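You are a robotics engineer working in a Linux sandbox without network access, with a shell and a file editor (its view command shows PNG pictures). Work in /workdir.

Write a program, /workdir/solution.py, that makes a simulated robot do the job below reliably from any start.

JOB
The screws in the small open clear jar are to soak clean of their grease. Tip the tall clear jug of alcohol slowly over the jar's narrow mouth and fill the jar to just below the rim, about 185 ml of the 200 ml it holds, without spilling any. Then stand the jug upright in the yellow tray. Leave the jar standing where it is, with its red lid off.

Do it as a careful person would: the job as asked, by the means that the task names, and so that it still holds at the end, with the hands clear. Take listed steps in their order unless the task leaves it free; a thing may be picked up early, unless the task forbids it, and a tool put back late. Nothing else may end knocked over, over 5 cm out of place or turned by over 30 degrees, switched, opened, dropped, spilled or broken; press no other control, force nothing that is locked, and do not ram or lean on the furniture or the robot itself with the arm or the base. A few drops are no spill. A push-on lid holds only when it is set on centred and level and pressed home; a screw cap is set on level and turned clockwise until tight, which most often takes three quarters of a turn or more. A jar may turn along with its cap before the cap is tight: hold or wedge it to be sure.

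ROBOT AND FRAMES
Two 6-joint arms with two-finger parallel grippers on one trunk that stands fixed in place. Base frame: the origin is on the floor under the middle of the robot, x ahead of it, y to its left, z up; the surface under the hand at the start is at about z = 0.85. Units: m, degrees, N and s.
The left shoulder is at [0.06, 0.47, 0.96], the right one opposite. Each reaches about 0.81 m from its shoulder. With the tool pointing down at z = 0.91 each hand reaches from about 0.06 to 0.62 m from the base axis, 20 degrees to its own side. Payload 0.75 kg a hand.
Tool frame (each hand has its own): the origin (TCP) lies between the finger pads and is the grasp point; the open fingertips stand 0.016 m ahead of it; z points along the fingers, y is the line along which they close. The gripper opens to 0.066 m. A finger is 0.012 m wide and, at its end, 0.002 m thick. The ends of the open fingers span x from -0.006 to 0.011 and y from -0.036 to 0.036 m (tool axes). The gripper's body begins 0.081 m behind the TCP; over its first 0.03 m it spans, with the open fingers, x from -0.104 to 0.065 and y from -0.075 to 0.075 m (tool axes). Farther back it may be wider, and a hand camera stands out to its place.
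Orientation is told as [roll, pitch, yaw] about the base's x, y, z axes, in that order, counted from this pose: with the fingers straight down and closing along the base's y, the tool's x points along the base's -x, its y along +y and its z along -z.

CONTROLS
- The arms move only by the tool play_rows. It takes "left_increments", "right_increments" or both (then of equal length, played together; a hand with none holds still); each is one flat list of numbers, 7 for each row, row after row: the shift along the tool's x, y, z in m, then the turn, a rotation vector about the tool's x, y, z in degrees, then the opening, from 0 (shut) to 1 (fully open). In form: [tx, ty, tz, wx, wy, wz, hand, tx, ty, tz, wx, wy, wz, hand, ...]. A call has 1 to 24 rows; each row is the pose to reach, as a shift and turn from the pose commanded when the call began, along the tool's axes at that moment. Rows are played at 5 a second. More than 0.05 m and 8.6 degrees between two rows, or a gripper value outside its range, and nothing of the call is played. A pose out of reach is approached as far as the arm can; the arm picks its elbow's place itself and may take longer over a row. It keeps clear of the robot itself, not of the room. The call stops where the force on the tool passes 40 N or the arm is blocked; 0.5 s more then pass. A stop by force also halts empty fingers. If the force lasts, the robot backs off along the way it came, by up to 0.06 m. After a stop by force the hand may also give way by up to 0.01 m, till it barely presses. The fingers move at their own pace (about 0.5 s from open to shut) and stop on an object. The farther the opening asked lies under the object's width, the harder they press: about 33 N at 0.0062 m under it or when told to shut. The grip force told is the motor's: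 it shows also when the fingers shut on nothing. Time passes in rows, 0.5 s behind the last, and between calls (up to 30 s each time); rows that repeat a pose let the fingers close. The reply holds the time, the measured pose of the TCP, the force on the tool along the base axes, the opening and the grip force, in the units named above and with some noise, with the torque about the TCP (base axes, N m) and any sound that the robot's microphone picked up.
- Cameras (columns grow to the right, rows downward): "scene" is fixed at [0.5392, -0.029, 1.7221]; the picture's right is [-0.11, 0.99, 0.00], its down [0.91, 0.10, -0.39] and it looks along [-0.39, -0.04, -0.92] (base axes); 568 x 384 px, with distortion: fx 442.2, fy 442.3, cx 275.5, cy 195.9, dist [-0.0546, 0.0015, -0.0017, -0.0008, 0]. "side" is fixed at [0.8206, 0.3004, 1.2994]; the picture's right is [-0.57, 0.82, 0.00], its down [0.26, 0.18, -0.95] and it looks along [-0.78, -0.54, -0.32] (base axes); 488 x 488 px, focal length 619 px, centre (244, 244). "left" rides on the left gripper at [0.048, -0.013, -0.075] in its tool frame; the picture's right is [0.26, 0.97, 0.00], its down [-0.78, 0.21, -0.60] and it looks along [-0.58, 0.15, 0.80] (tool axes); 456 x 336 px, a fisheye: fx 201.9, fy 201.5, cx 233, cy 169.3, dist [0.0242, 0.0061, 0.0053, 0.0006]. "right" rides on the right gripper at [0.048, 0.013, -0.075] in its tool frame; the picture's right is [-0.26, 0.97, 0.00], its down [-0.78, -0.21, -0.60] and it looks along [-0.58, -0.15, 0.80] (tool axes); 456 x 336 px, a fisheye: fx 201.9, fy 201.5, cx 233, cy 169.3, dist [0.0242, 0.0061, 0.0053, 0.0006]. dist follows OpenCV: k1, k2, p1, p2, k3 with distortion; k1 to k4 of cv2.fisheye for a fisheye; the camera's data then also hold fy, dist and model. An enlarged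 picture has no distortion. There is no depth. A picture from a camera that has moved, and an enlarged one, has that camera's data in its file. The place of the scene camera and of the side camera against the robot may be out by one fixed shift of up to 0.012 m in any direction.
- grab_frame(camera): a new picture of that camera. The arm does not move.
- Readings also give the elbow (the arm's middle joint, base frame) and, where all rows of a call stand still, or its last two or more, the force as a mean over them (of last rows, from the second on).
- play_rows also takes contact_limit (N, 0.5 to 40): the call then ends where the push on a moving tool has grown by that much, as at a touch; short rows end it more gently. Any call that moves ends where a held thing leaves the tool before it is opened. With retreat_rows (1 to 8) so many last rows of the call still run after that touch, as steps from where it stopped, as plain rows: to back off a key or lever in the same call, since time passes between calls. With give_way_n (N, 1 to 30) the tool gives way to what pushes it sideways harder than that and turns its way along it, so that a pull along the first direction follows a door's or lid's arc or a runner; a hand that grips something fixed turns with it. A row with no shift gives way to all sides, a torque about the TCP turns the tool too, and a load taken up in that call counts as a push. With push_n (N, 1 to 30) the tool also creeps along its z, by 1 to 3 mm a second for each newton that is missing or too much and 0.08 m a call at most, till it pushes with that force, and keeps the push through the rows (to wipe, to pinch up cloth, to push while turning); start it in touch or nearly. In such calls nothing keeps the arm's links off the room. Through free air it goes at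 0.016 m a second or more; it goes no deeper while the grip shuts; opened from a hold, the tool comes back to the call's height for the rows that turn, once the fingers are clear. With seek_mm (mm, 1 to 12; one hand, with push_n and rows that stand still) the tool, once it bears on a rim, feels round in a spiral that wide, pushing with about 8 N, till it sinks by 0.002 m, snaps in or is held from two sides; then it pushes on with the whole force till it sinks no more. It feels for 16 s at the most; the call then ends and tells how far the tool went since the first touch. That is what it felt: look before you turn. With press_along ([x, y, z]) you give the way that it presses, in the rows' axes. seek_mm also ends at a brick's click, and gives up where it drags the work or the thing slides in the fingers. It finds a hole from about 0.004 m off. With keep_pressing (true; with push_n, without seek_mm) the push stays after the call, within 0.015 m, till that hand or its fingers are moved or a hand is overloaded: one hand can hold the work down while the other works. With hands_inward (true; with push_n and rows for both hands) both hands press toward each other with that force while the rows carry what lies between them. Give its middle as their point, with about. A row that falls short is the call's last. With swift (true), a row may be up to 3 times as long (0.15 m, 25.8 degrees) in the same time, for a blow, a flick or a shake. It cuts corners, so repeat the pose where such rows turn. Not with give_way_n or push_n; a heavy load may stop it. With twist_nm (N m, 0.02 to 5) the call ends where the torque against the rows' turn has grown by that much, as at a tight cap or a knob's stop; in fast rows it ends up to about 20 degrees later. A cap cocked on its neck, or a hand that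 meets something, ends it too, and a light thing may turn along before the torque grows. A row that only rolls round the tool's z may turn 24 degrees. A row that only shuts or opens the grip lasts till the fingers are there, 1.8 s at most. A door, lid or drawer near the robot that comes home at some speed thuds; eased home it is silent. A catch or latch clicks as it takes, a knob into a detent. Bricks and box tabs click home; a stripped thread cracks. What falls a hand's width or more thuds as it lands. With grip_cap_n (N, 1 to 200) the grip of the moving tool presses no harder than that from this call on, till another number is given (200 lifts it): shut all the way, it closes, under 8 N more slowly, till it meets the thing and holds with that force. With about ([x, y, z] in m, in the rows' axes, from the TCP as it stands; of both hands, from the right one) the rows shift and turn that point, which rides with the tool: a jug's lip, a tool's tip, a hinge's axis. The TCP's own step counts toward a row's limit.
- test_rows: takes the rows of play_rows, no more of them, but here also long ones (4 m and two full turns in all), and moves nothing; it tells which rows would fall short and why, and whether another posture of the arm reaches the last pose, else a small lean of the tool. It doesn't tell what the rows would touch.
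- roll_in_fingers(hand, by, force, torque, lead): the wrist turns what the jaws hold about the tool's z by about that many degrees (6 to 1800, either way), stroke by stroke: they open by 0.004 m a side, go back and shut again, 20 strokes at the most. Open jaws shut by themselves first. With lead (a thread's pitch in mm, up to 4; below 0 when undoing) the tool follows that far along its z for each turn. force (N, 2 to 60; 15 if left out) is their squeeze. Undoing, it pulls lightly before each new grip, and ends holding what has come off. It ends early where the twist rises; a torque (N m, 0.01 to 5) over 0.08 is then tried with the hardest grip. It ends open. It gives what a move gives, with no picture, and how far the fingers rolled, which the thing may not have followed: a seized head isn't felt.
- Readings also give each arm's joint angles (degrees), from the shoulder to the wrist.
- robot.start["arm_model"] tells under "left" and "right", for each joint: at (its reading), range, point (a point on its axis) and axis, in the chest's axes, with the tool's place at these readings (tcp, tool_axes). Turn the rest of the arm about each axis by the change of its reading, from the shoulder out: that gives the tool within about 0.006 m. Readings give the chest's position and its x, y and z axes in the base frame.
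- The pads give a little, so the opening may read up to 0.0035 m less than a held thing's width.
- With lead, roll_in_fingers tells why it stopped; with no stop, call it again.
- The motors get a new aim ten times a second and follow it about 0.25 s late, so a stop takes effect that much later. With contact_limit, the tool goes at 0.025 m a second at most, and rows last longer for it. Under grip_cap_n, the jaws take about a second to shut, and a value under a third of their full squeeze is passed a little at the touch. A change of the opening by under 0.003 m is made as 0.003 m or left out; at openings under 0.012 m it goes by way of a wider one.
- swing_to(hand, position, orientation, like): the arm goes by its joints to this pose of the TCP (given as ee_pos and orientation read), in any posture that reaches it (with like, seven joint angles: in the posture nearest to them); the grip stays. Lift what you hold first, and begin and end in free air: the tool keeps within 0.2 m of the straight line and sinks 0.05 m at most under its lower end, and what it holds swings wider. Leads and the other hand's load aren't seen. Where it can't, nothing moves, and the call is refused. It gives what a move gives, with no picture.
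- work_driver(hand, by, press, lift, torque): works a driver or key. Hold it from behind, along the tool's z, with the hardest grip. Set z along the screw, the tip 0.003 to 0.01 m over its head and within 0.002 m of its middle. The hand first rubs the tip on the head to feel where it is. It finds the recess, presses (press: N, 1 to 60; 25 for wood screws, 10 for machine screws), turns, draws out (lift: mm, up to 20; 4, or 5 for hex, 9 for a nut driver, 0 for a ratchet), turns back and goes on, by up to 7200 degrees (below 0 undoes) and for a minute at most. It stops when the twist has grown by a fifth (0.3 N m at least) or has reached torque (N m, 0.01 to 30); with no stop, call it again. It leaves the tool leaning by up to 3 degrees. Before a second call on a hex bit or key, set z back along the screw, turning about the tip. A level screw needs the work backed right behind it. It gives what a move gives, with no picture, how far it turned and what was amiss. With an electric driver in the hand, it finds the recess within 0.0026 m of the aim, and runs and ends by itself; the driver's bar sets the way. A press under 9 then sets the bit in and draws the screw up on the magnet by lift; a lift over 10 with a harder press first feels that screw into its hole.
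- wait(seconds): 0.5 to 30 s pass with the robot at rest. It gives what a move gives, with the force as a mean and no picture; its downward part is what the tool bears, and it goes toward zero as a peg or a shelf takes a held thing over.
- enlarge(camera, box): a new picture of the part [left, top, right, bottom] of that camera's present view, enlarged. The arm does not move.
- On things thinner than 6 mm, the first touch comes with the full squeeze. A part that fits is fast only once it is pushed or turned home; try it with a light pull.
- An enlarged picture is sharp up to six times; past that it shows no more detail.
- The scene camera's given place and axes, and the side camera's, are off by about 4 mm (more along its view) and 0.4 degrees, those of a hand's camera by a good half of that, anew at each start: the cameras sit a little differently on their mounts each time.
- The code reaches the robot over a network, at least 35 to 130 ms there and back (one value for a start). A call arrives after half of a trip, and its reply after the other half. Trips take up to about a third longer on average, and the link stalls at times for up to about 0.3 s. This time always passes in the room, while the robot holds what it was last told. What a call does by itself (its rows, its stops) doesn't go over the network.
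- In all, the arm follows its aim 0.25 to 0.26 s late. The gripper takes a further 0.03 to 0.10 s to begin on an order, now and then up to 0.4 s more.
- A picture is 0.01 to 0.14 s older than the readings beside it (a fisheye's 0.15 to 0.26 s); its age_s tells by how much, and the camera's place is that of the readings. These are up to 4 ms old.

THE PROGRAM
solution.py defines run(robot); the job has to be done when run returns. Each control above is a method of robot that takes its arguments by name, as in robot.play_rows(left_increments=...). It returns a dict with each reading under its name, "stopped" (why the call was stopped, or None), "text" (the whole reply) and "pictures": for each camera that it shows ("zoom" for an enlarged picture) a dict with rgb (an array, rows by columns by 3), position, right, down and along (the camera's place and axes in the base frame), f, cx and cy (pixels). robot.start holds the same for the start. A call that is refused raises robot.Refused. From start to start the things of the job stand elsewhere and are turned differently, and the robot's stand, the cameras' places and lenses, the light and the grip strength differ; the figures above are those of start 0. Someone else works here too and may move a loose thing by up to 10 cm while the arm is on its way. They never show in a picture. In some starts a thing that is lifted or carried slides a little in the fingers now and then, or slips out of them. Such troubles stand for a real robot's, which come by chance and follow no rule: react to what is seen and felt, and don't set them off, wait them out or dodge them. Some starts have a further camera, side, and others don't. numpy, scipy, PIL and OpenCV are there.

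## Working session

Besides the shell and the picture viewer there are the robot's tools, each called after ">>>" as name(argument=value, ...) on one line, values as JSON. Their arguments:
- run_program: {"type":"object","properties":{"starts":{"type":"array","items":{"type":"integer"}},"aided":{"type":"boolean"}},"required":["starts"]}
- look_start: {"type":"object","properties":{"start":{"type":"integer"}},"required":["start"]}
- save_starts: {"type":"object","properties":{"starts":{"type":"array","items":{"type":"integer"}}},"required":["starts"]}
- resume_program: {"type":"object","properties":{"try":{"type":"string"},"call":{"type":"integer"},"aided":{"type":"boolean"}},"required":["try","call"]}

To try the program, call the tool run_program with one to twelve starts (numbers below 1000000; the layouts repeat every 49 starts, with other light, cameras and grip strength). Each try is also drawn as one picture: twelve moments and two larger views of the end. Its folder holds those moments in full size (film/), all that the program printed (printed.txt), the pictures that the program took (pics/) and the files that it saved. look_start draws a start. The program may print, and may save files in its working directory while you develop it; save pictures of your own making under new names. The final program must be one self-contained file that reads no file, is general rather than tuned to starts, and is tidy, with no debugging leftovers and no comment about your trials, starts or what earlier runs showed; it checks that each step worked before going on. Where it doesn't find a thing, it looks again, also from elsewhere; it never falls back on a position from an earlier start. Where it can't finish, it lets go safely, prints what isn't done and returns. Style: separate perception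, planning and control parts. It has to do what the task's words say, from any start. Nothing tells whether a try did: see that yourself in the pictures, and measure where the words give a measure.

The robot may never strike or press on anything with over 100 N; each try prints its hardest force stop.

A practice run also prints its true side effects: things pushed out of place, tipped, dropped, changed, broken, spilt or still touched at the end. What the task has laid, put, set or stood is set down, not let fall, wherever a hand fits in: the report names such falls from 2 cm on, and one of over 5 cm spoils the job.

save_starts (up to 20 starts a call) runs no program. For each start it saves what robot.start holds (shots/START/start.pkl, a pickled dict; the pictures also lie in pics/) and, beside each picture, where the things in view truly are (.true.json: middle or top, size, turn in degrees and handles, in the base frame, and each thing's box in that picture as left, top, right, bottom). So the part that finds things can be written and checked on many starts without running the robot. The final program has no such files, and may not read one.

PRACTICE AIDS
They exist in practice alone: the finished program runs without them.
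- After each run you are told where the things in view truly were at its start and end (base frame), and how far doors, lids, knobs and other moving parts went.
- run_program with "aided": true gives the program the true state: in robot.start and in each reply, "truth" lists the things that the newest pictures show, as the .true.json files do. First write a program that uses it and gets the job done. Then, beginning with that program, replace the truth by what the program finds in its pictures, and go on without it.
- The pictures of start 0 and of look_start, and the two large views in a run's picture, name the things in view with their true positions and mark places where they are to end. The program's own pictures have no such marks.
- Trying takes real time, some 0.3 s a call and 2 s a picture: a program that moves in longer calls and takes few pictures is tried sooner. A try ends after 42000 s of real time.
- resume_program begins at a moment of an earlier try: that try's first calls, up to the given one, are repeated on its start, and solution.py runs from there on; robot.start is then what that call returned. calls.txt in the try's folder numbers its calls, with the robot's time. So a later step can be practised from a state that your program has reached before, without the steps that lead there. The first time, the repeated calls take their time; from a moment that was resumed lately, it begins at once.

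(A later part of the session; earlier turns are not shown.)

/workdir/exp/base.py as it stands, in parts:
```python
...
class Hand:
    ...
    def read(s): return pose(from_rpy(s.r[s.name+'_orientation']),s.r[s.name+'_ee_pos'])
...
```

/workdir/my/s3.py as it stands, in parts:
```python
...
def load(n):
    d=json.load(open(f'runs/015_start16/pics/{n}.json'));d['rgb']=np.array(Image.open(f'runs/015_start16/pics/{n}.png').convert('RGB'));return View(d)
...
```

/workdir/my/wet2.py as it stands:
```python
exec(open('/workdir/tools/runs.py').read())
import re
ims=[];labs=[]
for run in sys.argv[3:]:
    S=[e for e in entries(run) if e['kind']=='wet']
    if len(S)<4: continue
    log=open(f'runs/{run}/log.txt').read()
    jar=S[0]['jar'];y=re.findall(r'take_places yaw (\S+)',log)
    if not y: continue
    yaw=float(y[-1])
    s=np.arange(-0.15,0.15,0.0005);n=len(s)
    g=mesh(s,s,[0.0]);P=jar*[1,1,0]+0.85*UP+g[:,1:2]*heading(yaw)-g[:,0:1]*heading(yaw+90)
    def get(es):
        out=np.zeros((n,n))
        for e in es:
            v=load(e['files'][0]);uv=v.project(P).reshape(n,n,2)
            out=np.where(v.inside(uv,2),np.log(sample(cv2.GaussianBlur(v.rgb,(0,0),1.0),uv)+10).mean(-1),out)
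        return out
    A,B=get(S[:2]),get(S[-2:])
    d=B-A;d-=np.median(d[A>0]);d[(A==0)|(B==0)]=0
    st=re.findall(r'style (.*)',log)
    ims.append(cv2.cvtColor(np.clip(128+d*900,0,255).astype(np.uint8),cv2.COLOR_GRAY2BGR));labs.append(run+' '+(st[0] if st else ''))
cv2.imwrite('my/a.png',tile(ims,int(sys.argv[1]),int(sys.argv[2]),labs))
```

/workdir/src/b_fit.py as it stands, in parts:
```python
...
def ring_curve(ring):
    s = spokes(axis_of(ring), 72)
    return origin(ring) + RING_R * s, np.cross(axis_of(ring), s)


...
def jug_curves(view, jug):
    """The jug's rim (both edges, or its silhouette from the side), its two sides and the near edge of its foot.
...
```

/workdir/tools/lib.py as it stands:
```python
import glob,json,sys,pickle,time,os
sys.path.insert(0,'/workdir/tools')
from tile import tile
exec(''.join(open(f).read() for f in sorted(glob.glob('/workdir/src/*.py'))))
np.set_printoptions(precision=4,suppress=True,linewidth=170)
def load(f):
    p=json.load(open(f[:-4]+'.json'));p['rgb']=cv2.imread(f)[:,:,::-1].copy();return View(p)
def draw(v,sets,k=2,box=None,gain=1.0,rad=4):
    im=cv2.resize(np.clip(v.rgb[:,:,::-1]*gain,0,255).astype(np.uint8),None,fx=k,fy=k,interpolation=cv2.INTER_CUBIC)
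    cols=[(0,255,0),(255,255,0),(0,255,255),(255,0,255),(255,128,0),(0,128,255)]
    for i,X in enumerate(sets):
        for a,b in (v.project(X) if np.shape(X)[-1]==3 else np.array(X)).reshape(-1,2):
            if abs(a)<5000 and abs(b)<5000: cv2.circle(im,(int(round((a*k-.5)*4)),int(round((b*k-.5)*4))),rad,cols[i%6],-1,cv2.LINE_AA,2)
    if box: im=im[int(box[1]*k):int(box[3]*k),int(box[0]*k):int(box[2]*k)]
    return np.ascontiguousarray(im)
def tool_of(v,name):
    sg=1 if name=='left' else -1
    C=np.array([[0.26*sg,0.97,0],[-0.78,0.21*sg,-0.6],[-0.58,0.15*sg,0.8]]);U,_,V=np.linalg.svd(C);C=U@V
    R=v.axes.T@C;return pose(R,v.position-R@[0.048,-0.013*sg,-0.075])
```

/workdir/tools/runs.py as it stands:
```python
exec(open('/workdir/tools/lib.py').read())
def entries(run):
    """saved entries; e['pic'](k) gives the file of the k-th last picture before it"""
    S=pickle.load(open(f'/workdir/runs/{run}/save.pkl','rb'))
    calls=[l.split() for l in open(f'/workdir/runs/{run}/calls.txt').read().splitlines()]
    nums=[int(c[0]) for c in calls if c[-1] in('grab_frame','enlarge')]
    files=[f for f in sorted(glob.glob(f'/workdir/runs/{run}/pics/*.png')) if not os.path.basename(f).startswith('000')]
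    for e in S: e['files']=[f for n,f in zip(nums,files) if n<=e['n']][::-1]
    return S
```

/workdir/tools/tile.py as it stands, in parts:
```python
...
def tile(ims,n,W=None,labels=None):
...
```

```bash
cd /workdir; python my/wet2.py 4 400 $(cd runs; ls -d 016_*)
```

```text
(no output)
```

View /workdir/my/a.png

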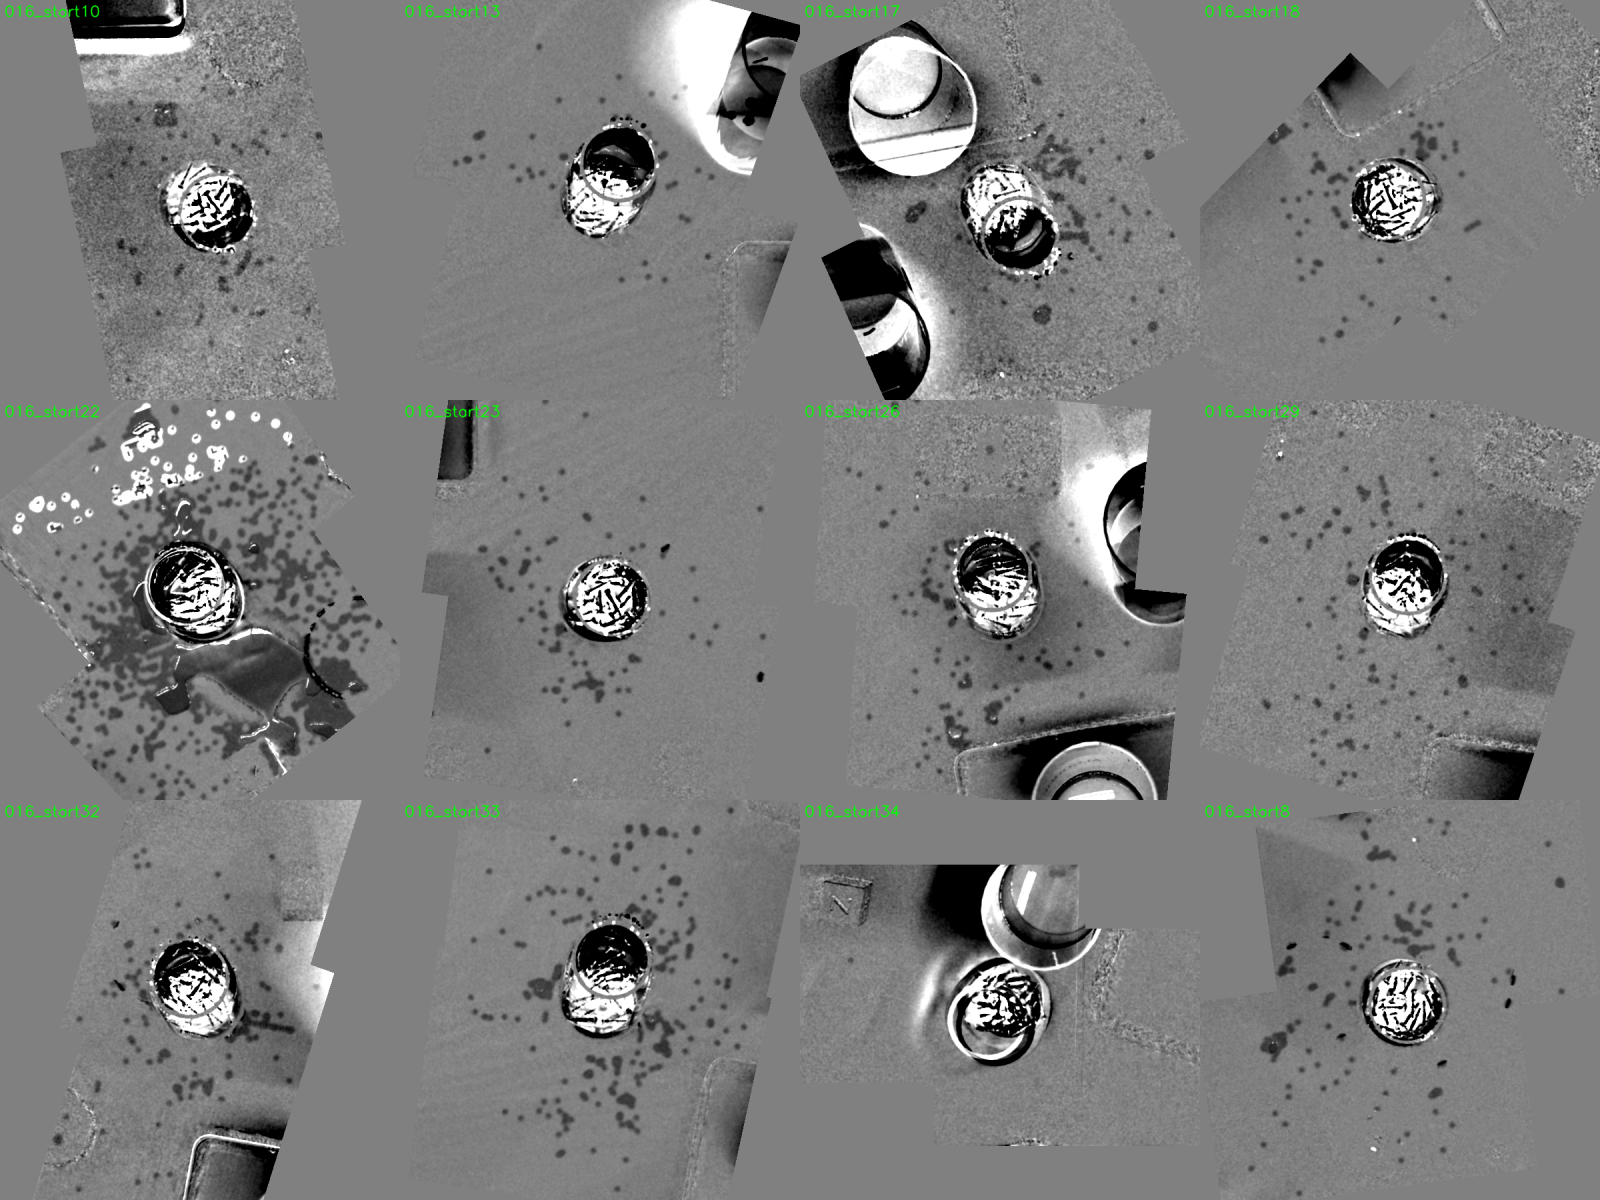

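```bash
cd /workdir; for s in 22 17 33; do echo "== $s"; grep -E "plan_leg|take_places|measure|plan_portion|jar_content|SETBACK|tilt after" runs/016_start$s/log.txt | sed 's/ ([0-9.]*s)$//' | cut -c1-165; done
```

```text
== 22
  6.0 #7 plan_leg right lean 20 pours False tray False cost 4.4
 53.2 #45 plan_leg left lean 0 pours True tray False cost 2.7
 91.4 #71 take_places yaw -150.0 skew -35 brim 61.5 seen [-15.3 -17.1   9.4] [0.1473 0.094  0.9846] eye 72 0.20
 95.6 #76 measure 1 exp [  1.8   1.0  43.3  53.9] obs [ -2.3  -6.6  41.8  56.5] -> [ -2.3  -6.6  41.8  55.7] gap 23.5 hand - above -
 98.2 #80 measure 0 exp [  1.4   1.2  23.3  55.8] obs [  2.1 -14.0  22.2  57.6] -> [  1.9  -7.9  22.4  56.7] gap 5.4 hand - above -
 98.2 #83 measure 0 exp [  2.0  -7.8  22.4  56.7] obs [  3.8 -11.5  20.6  58.1] -> [  3.4 -10.1  20.9  57.4] gap 3.8 hand - above -
 98.2 #84 tilt after 57.4
121.1 #98 take_places yaw -170.0 skew -50 brim 61.5 seen [-16.9   8.5  -0.5] [0.1172 0.0116 0.993 ] eye 85 0.23
124.9 #103 measure 1 exp [ -1.8   3.7  44.2  54.8] obs [  1.6  -3.3  45.8  54.8] -> [  2.0   5.2  49.1  54.8] gap 26.7 hand - above 5.2
128.0 #107 measure 0 exp [ -0.8   1.2  29.2  56.0] obs [  0.3  -7.4  22.8  57.3] -> [  0.1  -4.0  24.1  56.6] gap 7.7 hand - above -
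128.0 #110 measure 0 exp [  0.2  -4.1  24.0  56.7] obs [  2.4 -10.3  23.5  56.9] -> [  1.8  -0.1  27.7  56.8] gap 10.0 hand - above 2.6
128.0 #111 tilt after 56.7
151.4 #122 take_places SETBACK the jug has slid too far in the fingers
173.1 #142 plan_leg left lean 0 pours True tray False cost 2.3
216.0 #174 take_places yaw -150.0 skew -35 brim 55.1 seen [-17.4  18.   -7.4] [0.064  0.0784 0.9949] eye 71 0.24
219.9 #179 measure 1 exp [  2.3   0.2  47.0  47.5] obs [  3.3  11.2  50.5  47.5] -> [ -1.4   0.3  46.8  47.5] gap 20.6 hand - above 0.3
222.5 #183 measure 0 exp [  1.2   4.1  35.5  49.5] obs [  7.2  14.6  38.0  49.5] -> [  2.6   4.2  34.7  49.5] gap 10.3 hand - above 4.3
222.5 #186 measure 0 exp [  2.7   4.2  34.7  49.5] obs [  6.5  20.0  36.8  48.5] -> [  0.9   4.4  32.2  49.0] gap 9.0 hand - above 4.6
222.5 #187 tilt after 49.0
260.9 #205 take_places yaw 70.0 skew 0 brim 55.1 seen [-5.7 16.3  9.4] [-0.0083 -0.1344  0.9909] eye 116 0.40
264.0 #210 measure 1 exp [  3.7  -1.3  48.1  48.3] obs [  7.7  -3.3  34.9  48.6] -> [  7.3  -2.5  35.2  48.5] gap 6.9 hand -2.5 above 0.2
266.0 #214 measure 1 exp [ -0.4  -0.8  32.7  49.6] obs [  4.1  -9.3  31.5  49.5] -> [ -0.5  -0.6  34.2  49.5] gap 11.8 hand -0.5 above 3.1
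268.0 #218 measure 1 exp [  1.3  -0.4  21.4  51.6] obs [  0.2   2.4  16.5  53.7] -> [  0.5   1.3  17.5  52.7] gap -0.3 hand 1.0 above 7.3
268.0 #218 plan_portion V 267 brim 55.1 start 52.7 peak 71.4 rows 24 amount 115
274.0 #223 jar_content expected 114 seen 113 level -25.5 clear 0.45
274.0 #225 measure 1 exp [ -2.7  -0.8  18.6  60.1] obs [ -1.0  -3.7  16.4  59.7] -> [ -2.6  -0.8  17.6  60.0] gap 5.2 
274.0 #225 plan_portion V 157 brim 65.5 start 60.0 peak 78.1 rows 21 amount 71
280.1 #230 jar_content expected 184 seen 182 level 4.5 clear 0.45
280.1 #231 tilt after 67.0
316.4 #255 plan_leg right lean 20 pours False tray True cost 0.3
== 17
  8.3 #7 plan_leg left lean 30 pours False tray False cost 2.7
 55.9 #45 plan_leg left lean 0 pours True tray True cost 0.4
 93.4 #81 plan_leg left lean 0 pours True tray True cost 0.4
129.9 #108 take_places yaw 100.0 skew -20 brim 58.5 seen [  8.9 -14.1 -14.5] [ 0.0662 -0.0257  0.9975] eye 97 0.28
133.1 #113 measure 1 exp [  3.2  -1.4  44.9  50.9] obs [ -2.2  17.4  54.7  52.4] -> [ -2.2  17.4  54.7  51.9] gap 31.2 hand - above 1.2
136.8 #117 measure 0 exp [  2.1  -0.3  28.3  53.0] obs [ -3.2 -10.2  33.0  53.3] -> [ -4.2 -14.7  27.9  53.2] gap 11.3 hand - above -24.3
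136.8 #120 measure 0 exp [ -4.1 -14.7  28.0  53.1] obs [  0.4 -13.8  33.9  54.2] -> [ -1.2 -20.2  29.8  53.7] gap 11.4 hand - above -23.9
136.8 #121 tilt after 53.7
178.6 #142 take_places yaw -150.0 skew -35 brim 58.5 seen [10.6  0.6 23.9] [ 0.0386 -0.0661  0.9971] eye 68 0.23
183.1 #147 measure 1 exp [  0.2  -0.9  46.9  51.2] obs [  5.0   5.9  51.2  51.1] -> [  5.0   5.9  51.2  51.1] gap 23.3 hand - above -12.5
186.3 #151 measure 1 exp [ -0.3  -2.5  28.7  52.6] obs [ -7.1 -15.3  28.9  53.9] -> [ -6.3 -11.7  28.1  53.2] gap 12.6 hand - above -17.8
188.9 #155 measure 0 exp [  2.1  -2.0  19.6  55.2] obs [  4.4 -11.5  22.2  55.9] -> [  3.9  -7.7  21.7  55.5] gap 3.0 hand - above -
188.9 #157 measure 0 exp [  3.9  -7.6  21.8  55.5] obs - -> [  3.9  -7.6  21.8  55.5] gap 3.0 
188.9 #158 tilt after 55.5
228.1 #176 take_places yaw 80.0 skew 0 brim 58.5 seen [  7.1 -16.5 -22.8] [ 0.0694 -0.0163  0.9975] eye 113 0.36
231.4 #181 measure 1 exp [  2.7  -0.5  44.3  51.3] obs [ -3.9 -16.8  51.1  49.9] -> [ -4.4  -6.5  54.6  50.3] gap 31.0 hand -6.5 above -5.1
234.8 #185 measure 1 exp [  1.7  -1.3  30.3  53.0] obs [  4.2  -9.3  30.2  52.4] -> [  3.4  -2.9  31.7  52.7] gap 9.7 hand -4.0 above -3.2
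237.2 #189 measure 1 exp [  0.6   0.6  20.8  54.9] obs [ -0.7  -2.3  20.3  54.4] -> [ -0.4  -1.2  20.4  54.7] gap 3.8 hand -3.5 above -1.2
237.2 #189 plan_portion V 232 brim 58.5 start 54.7 peak 74.1 rows 24 amount 115
243.4 #194 jar_content expected 107 seen 159 level -8.5 clear 0.39
243.4 #196 measure 0 exp [  0.4   1.1  22.9  63.1] obs - -> [  0.4   1.1  22.9  63.1] gap 10.3 
243.4 #199 measure 1 exp [  0.3   1.1  23.1  63.1] obs [  3.9 -10.7  27.4  63.6] -> [  2.5  -1.7  28.5  63.4] gap 14.7 hand -3.5 above -1.8
243.4 #199 plan_portion V 124 brim 68.8 start 63.4 peak 76.1 rows 15 amount 25
249.1 #204 jar_content expected 184 seen 179 level 2.5 clear 0.45
249.1 #205 tilt after 65.1
== 33
  3.3 #7 plan_leg right lean 10 pours True tray True cost 0.7
 35.3 #34 take_places yaw -50.0 skew -35 brim 54.6 seen [ -0.2   8.  -15.6] [-0.0736 -0.0048  0.9973] eye 115 0.28
 38.0 #39 measure 1 exp [  4.5   1.5  47.7  47.2] obs [  0.5   2.1  49.5  43.3] -> [ -0.6   6.4  51.2  44.5] gap 20.6 hand 9.5 above 6.4
 40.9 #43 measure 1 exp [  2.0   2.4  29.6  49.0] obs [  4.9   4.0  33.2  46.8] -> [  4.7   2.1  31.9  47.9] gap 5.6 hand 2.0 above 0.9
 43.2 #47 measure 1 exp [  0.9   0.9  26.4  50.8] obs [  1.6   3.7  28.9  49.2] -> [  2.0   0.7  27.4  50.0] gap 5.2 hand 0.5 above -0.6
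 43.2 #47 plan_portion V 271 brim 54.6 start 50.0 peak 69.8 rows 24 amount 115
 48.8 #52 jar_content expected 102 seen 145 level -14.5 clear 0.33
 48.8 #54 measure 0 exp [  0.1   0.1  23.0  59.0] obs - -> [  0.1   0.1  23.0  59.0] gap 8.2 
 48.8 #57 measure 0 exp [  0.1   0.1  23.2  59.0] obs [ 10.5  10.0  32.0  58.5] -> [  8.4   6.0  30.2  58.8] gap 10.3 hand - above -
 48.8 #58 tilt after 58.8
 74.5 #71 take_places yaw -80.0 skew 0 brim 64.1 seen [-19.3 -17.8   4.6] [-0.0434 -0.0393  0.9983] eye -120 0.34
 77.9 #76 measure 1 exp [  1.9   1.8  39.0  56.9] obs [ -2.2   8.1  44.5  58.0] -> [ -5.3   3.9  46.4  57.7] gap 30.4 hand - above 3.9
 80.7 #80 measure 1 exp [  0.4   1.4  26.0  58.8] obs [  6.6   2.7  25.6  58.0] -> [  5.2   2.1  25.7  58.4] gap 7.7 hand 2.5 above 2.2
 82.6 #84 measure 1 exp [ -0.8   0.5  17.4  60.9] obs [  2.5   1.3  17.6  60.2] -> [  1.8   1.0  17.5  60.5] gap 3.4 hand 2.5 above 0.9
 82.6 #84 plan_portion V 171 brim 64.1 start 60.5 peak 73.0 rows 15 amount 39
 86.5 #89 jar_content expected 183 seen 146 level -14.0 clear 0.32
 86.5 #91 measure 1 exp [  1.3  -0.4  19.5  61.5] obs [  2.3  -1.1  18.7  61.1] -> [  2.4  -0.4  18.6  61.4] gap 4.6 
 86.5 #91 plan_portion V 135 brim 67.7 start 61.4 peak 76.6 rows 17 amount 38
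 91.3 #96 jar_content expected 184 seen 159 level -8.5 clear 0.29
 91.3 #98 measure 1 exp [  0.1   1.0  18.2  65.3] obs [  0.6   0.6  18.1  64.5] -> [  0.6   1.0  18.0  65.1] gap 6.9 
 91.3 #98 plan_portion V 98 brim 71.6 start 65.1 peak 79.1 rows 15 amount 25
 95.7 #103 jar_content expected 184 seen 180 level 3.0 clear 0.37
 95.7 #104 tilt after 67.8
```

```bash
cd /workdir; cat my/y1.py; echo ------; cat my/x4.py; echo -----; cat my/wet3.py; cat tools/tile.py; cat tools/runs.py; ls runs/016_start33/pics | grep png | sed -n 30,75p | tr '\n' ' '; sed -n 33,60p runs/016_start33/calls.txt | tr '\n' ';'
```

```text
exec(open('tools/runs.py').read())
ims=[];labs=[]
for run in sys.argv[1:]:
    E=entries(run);e=[x for x in E if x['kind']=='portion'][0]
    fs=e['files'][:3]
    for f in (fs[2],fs[1]):
        im=cv2.imread(f)
        if 'zoom' not in f: im=im[:300,78:378]
        else: im=im[::-1,::-1]
        ims.append(np.ascontiguousarray(im));labs.append(run[4:])
cv2.imwrite('my/a.png',tile(ims,4,420,labs))
------
exec(open('/workdir/tools/runs.py').read())
# usage: x4.py which(0 first level,1 last level,2 calm) runs...
def rect(v,ring,k,x=0.04,lo=-0.05,hi=0.026):
    up=axis_of(ring);side=unit(np.cross(up,v.position-origin(ring)))
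    xs=np.arange(-x,x,0.001/k);zs=np.arange(hi,lo,-0.001/k)
    P=origin(ring)+zs[:,None,None]*up+xs[None,:,None]*side
    return sample(v.rgb,v.project(P))
ims=[];labs=[];k=5;which=int(sys.argv[1])
for run in sys.argv[2:]:
  S=entries(run);Ls=[e for e in S if e['kind']=='level']
  if not Ls: continue
  l=Ls[0] if which==0 else Ls[-1]
  e=[e for e in S if e['kind']=='calm'][-1] if which==2 else l
  v=load(e['files'][0]);ring=e['ring']
  im=rect(v,ring,k);im=np.clip(im[:,:,::-1]*170/np.percentile(im,80),0,255).astype(np.uint8).copy()
  for z in range(-45,26,5):
      y=int((26-z)*k);cv2.line(im,(0,y),(8,y),(0,255,0),1);cv2.putText(im,str(z),(9,y+4),0,0.35,(0,255,0))
  z=np.interp(l['result'][0],JAR_VOLUMES,LEVELS);y=int((26-z*1000)*k);r=jar_bore(z)*1000
  for s in(-1,1): cv2.line(im,(int((40+s*(r+1))*k),y),(int((40+s*(r+7))*k),y),(255,255,0),1)
  ims.append(im);labs.append(run[4:]+' %.0f'%l['result'][0])
cv2.imwrite('my/a.png',tile(ims,4,400,labs))
-----
exec(open('/workdir/tools/runs.py').read())
import re
def wetmap(run):
    E=entries(run);S=[e for e in E if e['kind']=='wet']
    log=open(f'runs/{run}/log.txt').read();y=re.findall(r'take_places yaw (\S+)',log)
    if len(S)<4 or not y: return None
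    jar=S[0]['jar'];yaw=float(y[-1]);s=np.arange(-0.15,0.15,0.0005);n=len(s)
    g=mesh(s,s,[0.0]);P=jar*[1,1,0]+0.85*UP+g[:,1:2]*heading(yaw)-g[:,0:1]*heading(yaw+90)
    def get(es):
        out=np.zeros((n,n));col=np.zeros((n,n,3));m=np.zeros((n,n),np.uint8)
        for e in es:
            v=load(e['files'][0]);uv=v.project(P).reshape(n,n,2);ins=v.inside(uv,3)
            c=sample(cv2.GaussianBlur(v.rgb,(0,0),1.0),uv)
            out=np.where(ins,np.log(c+10).mean(-1),out);col=np.where(ins[...,None],c,col)
        pts=apply(standing(jar),1.12*JAR_POINTS);pts=v.at_height(pts.T[:,:,None].transpose(1,2,0)[:,0].T.T[0],0.85)*0+np.array([v.at_height(p,0.85) for p in pts])-jar
        cv2.fillConvexPoly(m,cv2.convexHull(np.int32(np.c_[pts@heading(yaw),-pts@heading(yaw+90)]/0.0005+n/2)),1)
        return out,col,m
    (A,ca,m),(B,cb,_)=get(S[:2]),get(S[-2:])
    def wood(c):
        r,g,b=np.moveaxis(c+8,-1,0);y=(2*g-r-b)/(r+g+b);bl=np.log(b/r);ok=c.sum(-1)>0
        near=np.hypot(*np.meshgrid(s,s))<0.07
        return ok&(abs(y-np.median(y[ok&near]))<0.06)&(abs(bl-np.median(bl[ok&near]))<0.3)
    ok=cv2.erode(np.uint8(wood(ca)&cv2.morphologyEx(np.uint8(wood(cb)),cv2.MORPH_CLOSE,np.ones((9,9)))>0)&(1-m),np.ones((7,7)))>0
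    d=np.float32(B-A);d[~ok]=np.median(d[ok]);d=cv2.GaussianBlur(d,(0,0),1.5)
    bg=cv2.GaussianBlur(cv2.morphologyEx(cv2.GaussianBlur(d,(0,0),2),cv2.MORPH_CLOSE,cv2.getStructuringElement(cv2.MORPH_ELLIPSE,(61,61))),(0,0),8)
    w=(bg-d>0.05)&ok
    return w,ok,g.reshape(n,n,3),E,log
if __name__=='__main__':
  ims=[];labs=[]
  for run in sys.argv[1:]:
    r=wetmap(run)
    if r is None: continue
    w,ok,g,E,log=r
    area=w.sum()*0.25;left=(w&(g[...,0]<0)).sum()/max(w.sum(),1);front=(w&(g[...,1]>0)).sum()/max(w.sum(),1)
    txt=''
    for i,e in enumerate(E):
        if e['kind']=='portion':
            m=[x for x in E[:i] if x['kind']=='measure'][-1];s=m['state'];sl=np.radians(90-s[3])-JUG_TAPER;c=(s[2]-RING_TO_MOUTH-(JAR_NECK_R+s[0])*np.tan(sl))*np.cos(sl)
            lv=[x for x in E[i:] if x['kind']=='level'][0]
            txt+=' | b%.0f a%4.1f s%4.1f gap%4.1f ml%3.0f'%(tilt_holding(e['volume']),s[0]*1e3,s[1]*1e3,c*1e3,lv['result'][0])
    sk=re.findall(r'skew (\S+)',log);ln=re.findall(r'plan_leg (.)\w+ lean (\d+) pours True',log)
    print('%-13s area %4.0f left %.2f front %.2f'%(run,area,left,front),'%s%-2s'%ln[-1],'%3s'%(sk[-1] if sk else ''),txt)
    ims.append(cv2.cvtColor(np.uint8(ok*200-w*200),cv2.COLOR_GRAY2BGR));labs.append(run+' %.0f'%area)
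  cv2.imwrite('my/a.png',tile(ims,6,260,labs))
import cv2,sys,numpy as np,os
def tile(ims,n,W=None,labels=None):
    if W is None: W=max(i.shape[1] for i in ims)
    ims=[cv2.resize(i,(W,int(round(i.shape[0]*W/i.shape[1]))),interpolation=cv2.INTER_CUBIC if W>i.shape[1] else cv2.INTER_AREA) for i in ims]
    if labels:
        for i,l in zip(ims,labels): cv2.putText(i,str(l),(4,16),0,0.5,(0,255,0),1,cv2.LINE_AA)
    rows=[]
    for r in range(0,len(ims),n):
        g=ims[r:r+n];H=max(i.shape[0] for i in g)
        M=np.zeros((H,n*W,3),np.uint8)
        for k,i in enumerate(g): M[:i.shape[0],k*W:(k+1)*W]=i
        rows.append(M)
    return np.vstack(rows)
if __name__=='__main__':
    out,n,W=sys.argv[1],int(sys.argv[2]),int(sys.argv[3])
    fs=sys.argv[4:]
    cv2.imwrite(out,tile([cv2.imread(f) for f in fs],n,W,[os.path.basename(f)[:-4] for f in fs]))
exec(open('/workdir/tools/lib.py').read())
def entries(run):
    """saved entries; e['pic'](k) gives the file of the k-th last picture before it"""
    S=pickle.load(open(f'/workdir/runs/{run}/save.pkl','rb'))
    calls=[l.split() for l in open(f'/workdir/runs/{run}/calls.txt').read().splitlines()]
    nums=[int(c[0]) for c in calls if c[-1] in('grab_frame','enlarge')]
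    files=[f for f in sorted(glob.glob(f'/workdir/runs/{run}/pics/*.png')) if not os.path.basename(f).startswith('000')]
    for e in S: e['files']=[f for n,f in zip(nums,files) if n<=e['n']][::-1]
    return S
048_zoom.png 049_zoom.png 051_right.png 052_zoom.png 053_zoom.png 056_zoom.png 057_zoom.png 058_zoom.png 059_zoom.png 060_right.png 061_zoom.png 062_right.png 063_zoom.png 064_zoom.png 065_right.png 067_right.png 068_zoom.png 072_scene.png 075_right.png 079_left.png 080_zoom.png 081_zoom.png 083_right.png 084_right.png 085_zoom.png 086_zoom.png 089_right.png 090_zoom.png 091_zoom.png 093_right.png 094_zoom.png 095_zoom.png 098_zoom.png 099_zoom.png 100_zoom.png 101_zoom.png 102_right.png 103_zoom.png 105_zoom.png 106_zoom.png 107_zoom.png 109_zoom.png 110_right.png 111_zoom.png 113_zoom.png 114_zoom.png 33 35.4 s enlarge;34 35.5 s enlarge;35 38.0 s play_rows;36 38.0 s grab_frame;37 38.1 s grab_frame;38 38.2 s enlarge;39 38.3 s enlarge;40 40.9 s play_rows;41 41.0 s grab_frame;42 41.0 s enlarge;43 41.2 s enlarge;44 43.2 s play_rows;45 43.2 s grab_frame;46 43.3 s enlarge;47 43.4 s enlarge;48 48.8 s play_rows;49 48.8 s enlarge;50 49.0 s enlarge;51 49.1 s enlarge;52 49.2 s enlarge;53 49.4 s grab_frame;54 49.5 s enlarge;55 49.7 s grab_frame;56 49.8 s enlarge;57 49.9 s enlarge;58 50.0 s grab_frame;59 53.6 s play_rows;60 53.6 s grab_frame;
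```

```bash
cd /workdir; cat > my/m1.py <<'E'
exec(open('tools/runs.py').read())
# usage: m1.py run:call ...   side zoom / hand / above of a measure
def measure_data(E,n):
    i=[k for k,e in enumerate(E) if e['kind']=='measure' and e['n']==n][0]
    j=max(k for k in range(i) if E[k]['kind']=='track')
    m=E[i];fits=[e for e in E[j:i] if e['kind']=='fit_jug'];side=[e for e in E[j:i] if e['kind']=='side'][0]
    return dict(m=m,track=E[j],hand=E[j]['files'][0],side=side['files'][0],sfit=fits[0],above=fits[1]['files'][0] if len(fits)>1 else None,afit=fits[1] if len(fits)>1 else None)
if __name__=='__main__':
  ims=[];labs=[]
  for a in sys.argv[1:]:
    run,n=a.split(':');E=entries(run.replace('_','_start'));d=measure_data(E,int(n))
    v=load(d['side']);g=170/np.percentile(v.rgb,80)
    ims.append(draw(v,[jug_curves(v,d['sfit']['fit'])[0],ring_curve(d['m']['ring'])[0][::3]],1,gain=g,rad=5)[::-1,::-1].copy());labs.append(a+' q%.2f'%d['sfit']['q'])
    v=load(d['hand']);g=170/np.percentile(v.rgb,80)
    ims.append(draw(v,[jug_curves(v,d['m']['jug'])[0][::2],ring_curve(d['m']['myring'])[0][::4]],2,box=(78,20,378,320),gain=g));labs.append('')
    if d['above']:
        v=load(d['above']);g=170/np.percentile(v.rgb,80)
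        ims.append(draw(v,[jug_curves(v,d['afit']['fit'])[0]],1,gain=g));labs.append('q%.2f'%d['afit']['q'])
    else: ims.append(np.zeros((9,9,3),np.uint8));labs.append('')
  cv2.imwrite('my/a.png',tile(ims,3,420,labs))
E
python my/m1.py 016_34:135 016_22:80 016_22:218 016_17:117
```

```text
(no output)
```

View /workdir/my/a.png

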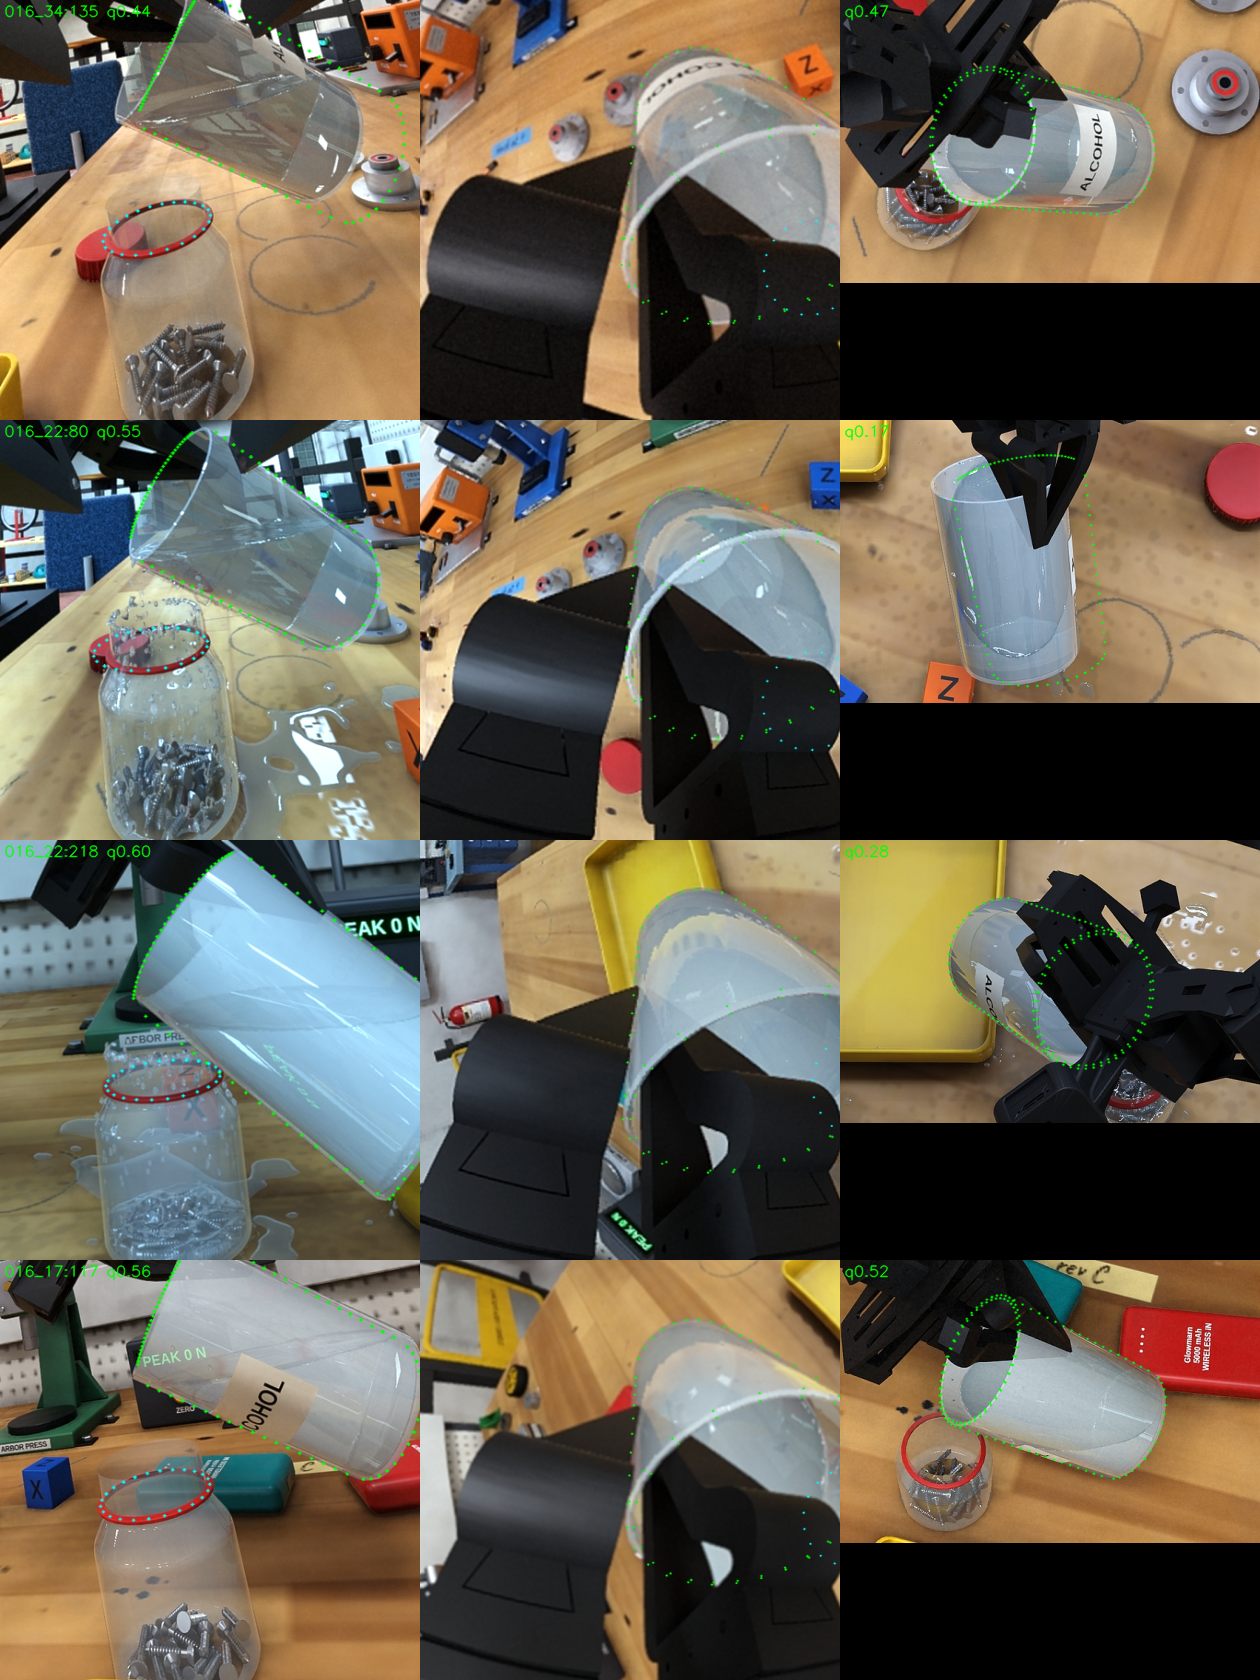

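```bash
cd /workdir; python my/wet3.py $(cd runs; ls -d 01[256]_*) 2>&1 | cut -c1-190 | sort -k3 -n; grep -h "end real" runs/016*/log.txt | tr '\n' ';'; grep -E "jug_surface" runs/016_start22/log.txt | cut -c1-70
```

```text
016_start13   area  282 left 0.79 front 0.53 r0    0  | b57 a-0.8 s 2.5 gap 2.6 ml106 | b67 a 3.5 s-1.4 gap 7.6 ml184
015_start38   area  461 left 0.43 front 0.30 l0    0  | b50 a-0.3 s 0.1 gap 3.1 ml100 | b60 a-0.6 s 1.0 gap 5.9 ml190
012_start2    area  503 left 0.46 front 0.73 r0   50  | b55 a 2.6 s-0.5 gap-0.1 ml120 | b66 a-1.3 s 2.8 gap 6.1 ml184
016_start18   area  646 left 0.66 front 0.40 r0   35  | b52 a-0.8 s 1.0 gap 4.7 ml113 | b62 a-0.5 s 2.7 gap10.1 ml181
012_start7    area  648 left 0.90 front 0.71 l0    0  | b49 a 0.6 s 2.1 gap 2.6 ml119 | b61 a-3.1 s 2.8 gap 6.7 ml185
015_start30   area  747 left 0.05 front 0.97 r20 -35  | b56 a-0.3 s 0.3 gap 1.5 ml 98 | b66 a 2.4 s-2.3 gap 8.3 ml185
012_start20   area  838 left 0.38 front 0.72 r0  -20  | b58 a 1.8 s 0.8 gap 1.8 ml110 | b70 a-0.9 s-1.0 gap 9.0 ml186
015_start5    area  848 left 0.56 front 0.66 l0    0  | b55 a 1.3 s 0.3 gap 2.3 ml116 | b65 a 1.3 s 1.0 gap 4.9 ml174 | b71 a-0.1 s 0.6 gap12.7 ml186
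016_start23   area  868 left 0.41 front 0.31 l0    0  | b49 a 0.7 s-0.3 gap 0.2 ml 94 | b60 a 1.7 s 1.2 gap 6.9 ml191
016_start10   area  974 left 0.49 front 0.47 l0    0  | b49 a 2.0 s-0.9 gap 1.6 ml 92 | b59 a 1.8 s 2.3 gap 8.2 ml184
012_start27   area 1169 left 0.29 front 0.70 r10 -35  | b51 a 3.9 s 1.0 gap 0.6 ml119 | b63 a-0.8 s-0.9 gap10.8 ml182
015_start11   area 1219 left 0.75 front 0.32 l20   0  | b52 a 0.8 s-1.2 gap 1.0 ml 91 | b62 a-0.8 s 0.7 gap10.7 ml189
016_start29   area 1237 left 0.47 front 0.33 r10 -50  | b48 a 0.1 s 0.8 gap 2.1 ml 82 | b59 a 1.4 s-1.5 gap 8.7 ml174 | b67 a 1.2 s 2.7 gap 2.8 ml189
012_start0    area 1246 left 0.16 front 0.56 r10 -35  | b53 a 2.5 s 0.9 gap 2.9 ml140 | b65 a-2.3 s-0.2 gap 7.7 ml183
015_start16   area 1284 left 0.15 front 0.32 r10 -35  | b53 a 0.1 s-0.1 gap 2.7 ml103 | b64 a 0.4 s 0.4 gap 9.1 ml189
016_start8    area 1556 left 0.64 front 0.37 l0    0  | b48 a 1.5 s-0.2 gap 1.8 ml 88 | b58 a 1.9 s-0.5 gap 5.9 ml184
015_start24   area 1642 left 0.71 front 0.72 r20 -50  | b49 a 0.3 s 2.0 gap 2.1 ml 95 | b61 a 0.9 s 1.3 gap 6.9 ml191
012_start4    area 1649 left 0.31 front 0.60 r0    0  | b55 a 0.8 s-1.4 gap 2.9 ml126 | b67 a-1.1 s-0.1 gap 6.3 ml187
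016_start32   area 1783 left 0.27 front 0.69 r20 -50  | b50 a-0.2 s 0.5 gap 3.5 ml112 | b61 a-1.5 s-1.2 gap10.5 ml195
016_start26   area 1791 left 0.20 front 0.49 r0    0  | b48 a 0.2 s-0.0 gap 1.6 ml 94 | b58 a 0.2 s 0.3 gap 9.4 ml187
015_start37   area 1838 left 0.13 front 0.78 l0    0  | b57 a 1.8 s-1.1 gap 2.1 ml106 | b67 a 3.9 s 2.3 gap 7.7 ml184
016_start17   area 1846 left 0.58 front 0.61 l0    0  | b58 a-0.4 s-1.2 gap 3.8 ml159 | b69 a 2.5 s-1.7 gap14.7 ml179
016_start34   area 1896 left 0.94 front 0.22 l0  -35 
015_start25   area 1910 left 0.39 front 0.52 r10 -50  | b55 a-1.9 s 0.9 gap 5.5 ml129 | b65 a-2.2 s 0.7 gap 8.4 ml195
012_start25   area 2016 left 0.43 front 0.51 r10 -35  | b55 a-0.5 s 1.5 gap 4.6 ml154 | b67 a-4.2 s-0.6 gap14.3 ml186
015_start14   area 2242 left 0.77 front 0.36 l0    0  | b58 a 2.7 s-1.5 gap 2.1 ml115 | b68 a 2.4 s 0.7 gap10.0 ml186
016_start33   area 2313 left 0.48 front 0.66 r10   0  | b55 a 2.0 s 0.7 gap 5.2 ml145 | b64 a 1.8 s 1.0 gap 3.4 ml146 | b68 a 2.4 s-0.4 gap 4.6 ml159 | b72 a 0.6 s 1.0 gap 6.9 ml180
015_start21   area 2560 left 0.14 front 0.15 r20 -20  | b56 a-1.5 s 1.8 gap 6.3 ml109 | b67 a-2.7 s 0.8 gap 4.2 ml185
012_start14   area 2570 left 0.62 front 0.48 l0    0  | b59 a 1.8 s-0.1 gap 3.0 ml132 | b70 a 0.3 s 1.3 gap 4.3 ml186
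012_start38   area 3030 left 0.84 front 0.80 l0  -50  | b49 a 3.4 s 2.2 gap 2.3 ml131 | b62 a 0.5 s 1.8 gap 5.4 ml182
012_start21   area 3195 left 0.25 front 0.29 r10 -35  | b57 a-0.6 s-0.1 gap 3.3 ml138 | b69 a-4.7 s-0.3 gap13.8 ml184
012_start1    area 3289 left 0.16 front 0.48 r10 -35  | b59 a-0.1 s 1.1 gap 3.2 ml146 | b70 a-5.2 s-0.4 gap11.7 ml184
015_start1    area 3744 left 0.27 front 0.44 r20 -20  | b58 a-1.7 s 1.5 gap 3.4 ml116 | b68 a-3.9 s-0.3 gap 9.9 ml192
015_start28   area 12598 left 0.53 front 0.60 l0    0  | b69 a-0.9 s11.2 gap 8.1 ml112 | b79 a-0.8 s 0.7 gap 9.3 ml119 | b80 a 2.8 s 0.5 gap 8.6 ml122 | b81 a 1.2 s-0.4 gap 5.9 ml120 | b68 a
016_start22   area 16386 left 0.62 front 0.44 l0    0  | b55 a 0.5 s 1.3 gap-0.3 ml113 | b66 a-2.6 s-0.8 gap 5.2 ml182
189.4 #153 end real 6905;155.5 #131 end real 5765;287.0 #230 end real 7340;109.8 #91 end real 6653;360.7 #289 end real 10084;214.0 #180 end real 7184; 92.0 #84 end real 6190; 95.0 #90 end real 6845; 96.5 #82 end real 6383;131.8 #131 end real 7668;645.6 #471 end real 6512;167.9 #129 end real 6636; 12.1 #9 jug_surface 47.5 V 306 score 0.59 (0.01s)
 14.2 #11 jug_surface 50.0 V 294 score 0.54 (0.01s)
 61.9 #48 jug_surface 48.5 V 301 score 0.23 (0.01s)
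 64.0 #50 jug_surface 93.5 V 95 score 0.17 (0.01s)
180.3 #144 jug_surface 54.5 V 272 score 0.19 (0.01s)
182.6 #146 jug_surface 56.5 V 263 score 0.39 (0.01s)
326.1 #258 jug_surface 92.5 V 99 score 0.23 (0.01s)
328.8 #260 jug_surface 88.5 V 117 score 0.30 (0.01s)
```

```bash
cd /workdir; for f in exp/e3.py exp/e4.py exp/e5.py exp/e6.py exp/sweep1.py; do echo "## $f $(wc -l <$f)"; done; cat exp/sweep1.py | cut -c1-190 | head -70; ls -d runs/010*; ls runs/016_start26/film
```

```text
## exp/e3.py 76
## exp/e4.py 39
## exp/e5.py 11
## exp/e6.py 14
## exp/sweep1.py 59
# ---- sweep of pour styles
def outflow(volume,tilt):
    over=tilt-tilt_holding(volume)
    return max(over*over-4,0) if over>0 else 0.0
STYLES=[ # name, onset rate, rate, ahead at brim+3/+9/+17, clearance, target, rows per call, extra pictures
 ('A',2,2,(6,0,-6),3,165,24,0),
 ('B',4,4,(3,-4,-8),3,165,24,0),
 ('C',6,6,(0,-6,-10),3,165,24,0),
 ('D',1,1,(6,3,0),3,165,24,0),
 ('E',8,2,(4,0,-4),3,165,24,0),
 ('F',2,2,(6,0,-6),10,165,24,0),
 ('G',2,2,(6,0,-6),0.5,165,24,0),
 ('H',2,2,(0,0,0),3,165,24,0),
 ('I',4,4,(2,0,-2),3,165,24,0),
 ('J',2,2,(6,0,-6),3,35,24,0),
 ('K',6,6,(4,0,-6),3,35,24,0),
 ('L',2,2,(6,0,-6),3,60,4,3),
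]
name,R0,R1,AH,CL,TARGET,NROWS,PICS=STYLES[(START//49)%12]
AIM_AHEAD=[a/1000 for a in AH];WALL_CLEARANCE=CL/1000
log('style',STYLES[(START//49)%12])
def back_rows(t): return list(t-11*eased(4))
def flowed(v,t0,tilts):
    for t in tilts:
        for k in range(4): v-=0.05*outflow(v,t0+(t-t0)*(k+1)/4)
        t0=t
    return v
def _fill(p):
    v=p.carrier.volume;robot=p.arm.robot
    while True:
        tilts=[];t=p.tilt;done=False
        while len(tilts)<NROWS:
            n=t+0.2*(R0 if t<p.brim+6 else R1)
            v2=flowed(v,t,[n])
            if p.total_ml-flowed(v2,n,back_rows(n))>TARGET or n>LAST_TILT: done=True;break
            tilts.append(n);t=n;v=v2
        poses=list(pouring_pose(p.ring,p.plan.yaw,np.array(tilts),p.brim)) if tilts else []
        if done:
            b=np.array(back_rows(t));back=list(pouring_pose(p.ring,p.plan.yaw,b,p.brim+b-t,0.004*eased(4)))
            if len(poses)>20: p.arm.follow(p.carrier.grip.tool(np.array(poses)));poses=[];log('split')
            keep('rows',start=p.tilt,tilts=tilts+list(b))
            p.arm.follow(p.carrier.grip.tool(np.array(poses+back)));v=flowed(v,t,b)
            log('cut at %.1f model %.0f'%(t,p.total_ml-v));p.measure();break
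        keep('rows',start=p.tilt,tilts=tilts)
        p.arm.follow(p.carrier.grip.tool(np.array(poses)));p.measure()
        if p.tilt>p.brim:
            for k in range(PICS): p.closer(apply(p.seen_ring,0.02*UP),0.04);keep('level',ring=p.seen_ring,ff=p.total_ml-v)
        v=flowed(v,t,[t]*(5+2*PICS));log('model %.0f'%(p.total_ml-v))
    robot.wait(seconds=1.0)
    p.closer(apply(p.seen_ring,-0.01*UP),0.055);keep('level',ring=p.seen_ring,ff=p.total_ml-v)
def _prun(p):
    p.take_places()
    try: p.line_up();_fill(p)
    except Setback:
        if p.carrier.holding: p.stop_flow();p.withdraw()
        raise
    p.withdraw()
Pour.run=_prun
MOST_LEGS=4
runs/010_start102
runs/010_start151
runs/010_start200
runs/010_start249
runs/010_start298
runs/010_start347
runs/010_start396
runs/010_start4
runs/010_start445
runs/010_start494
runs/010_start53
runs/010_start543
00_0s.png
01_10s.png
02_16s.png
03_27s.png
04_39s.png
05_47s.png
06_61s.png
07_65s.png
08_73s.png
09_84s.png
10_92s.png
11_94s.png
```

```bash
cd /workdir; cat my/wet2.py; python my/wet2.py 4 380 $(for s in 4 53 102 151 200 249 298 347 396 445 494 543; do echo 010_start$s; done) 2>&1 | tail -3
```

```text
exec(open('/workdir/tools/runs.py').read())
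import re
ims=[];labs=[]
for run in sys.argv[3:]:
    S=[e for e in entries(run) if e['kind']=='wet']
    if len(S)<4: continue
    log=open(f'runs/{run}/log.txt').read()
    jar=S[0]['jar'];y=re.findall(r'take_places yaw (\S+)',log)
    if not y: continue
    yaw=float(y[-1])
    s=np.arange(-0.15,0.15,0.0005);n=len(s)
    g=mesh(s,s,[0.0]);P=jar*[1,1,0]+0.85*UP+g[:,1:2]*heading(yaw)-g[:,0:1]*heading(yaw+90)
    def get(es):
        out=np.zeros((n,n))
        for e in es:
            v=load(e['files'][0]);uv=v.project(P).reshape(n,n,2)
            out=np.where(v.inside(uv,2),np.log(sample(cv2.GaussianBlur(v.rgb,(0,0),1.0),uv)+10).mean(-1),out)
        return out
    A,B=get(S[:2]),get(S[-2:])
    d=B-A;d-=np.median(d[A>0]);d[(A==0)|(B==0)]=0
    st=re.findall(r'style (.*)',log)
    ims.append(cv2.cvtColor(np.clip(128+d*900,0,255).astype(np.uint8),cv2.COLOR_GRAY2BGR));labs.append(run+' '+(st[0] if st else ''))
cv2.imwrite('my/a.png',tile(ims,int(sys.argv[1]),int(sys.argv[2]),labs))
```

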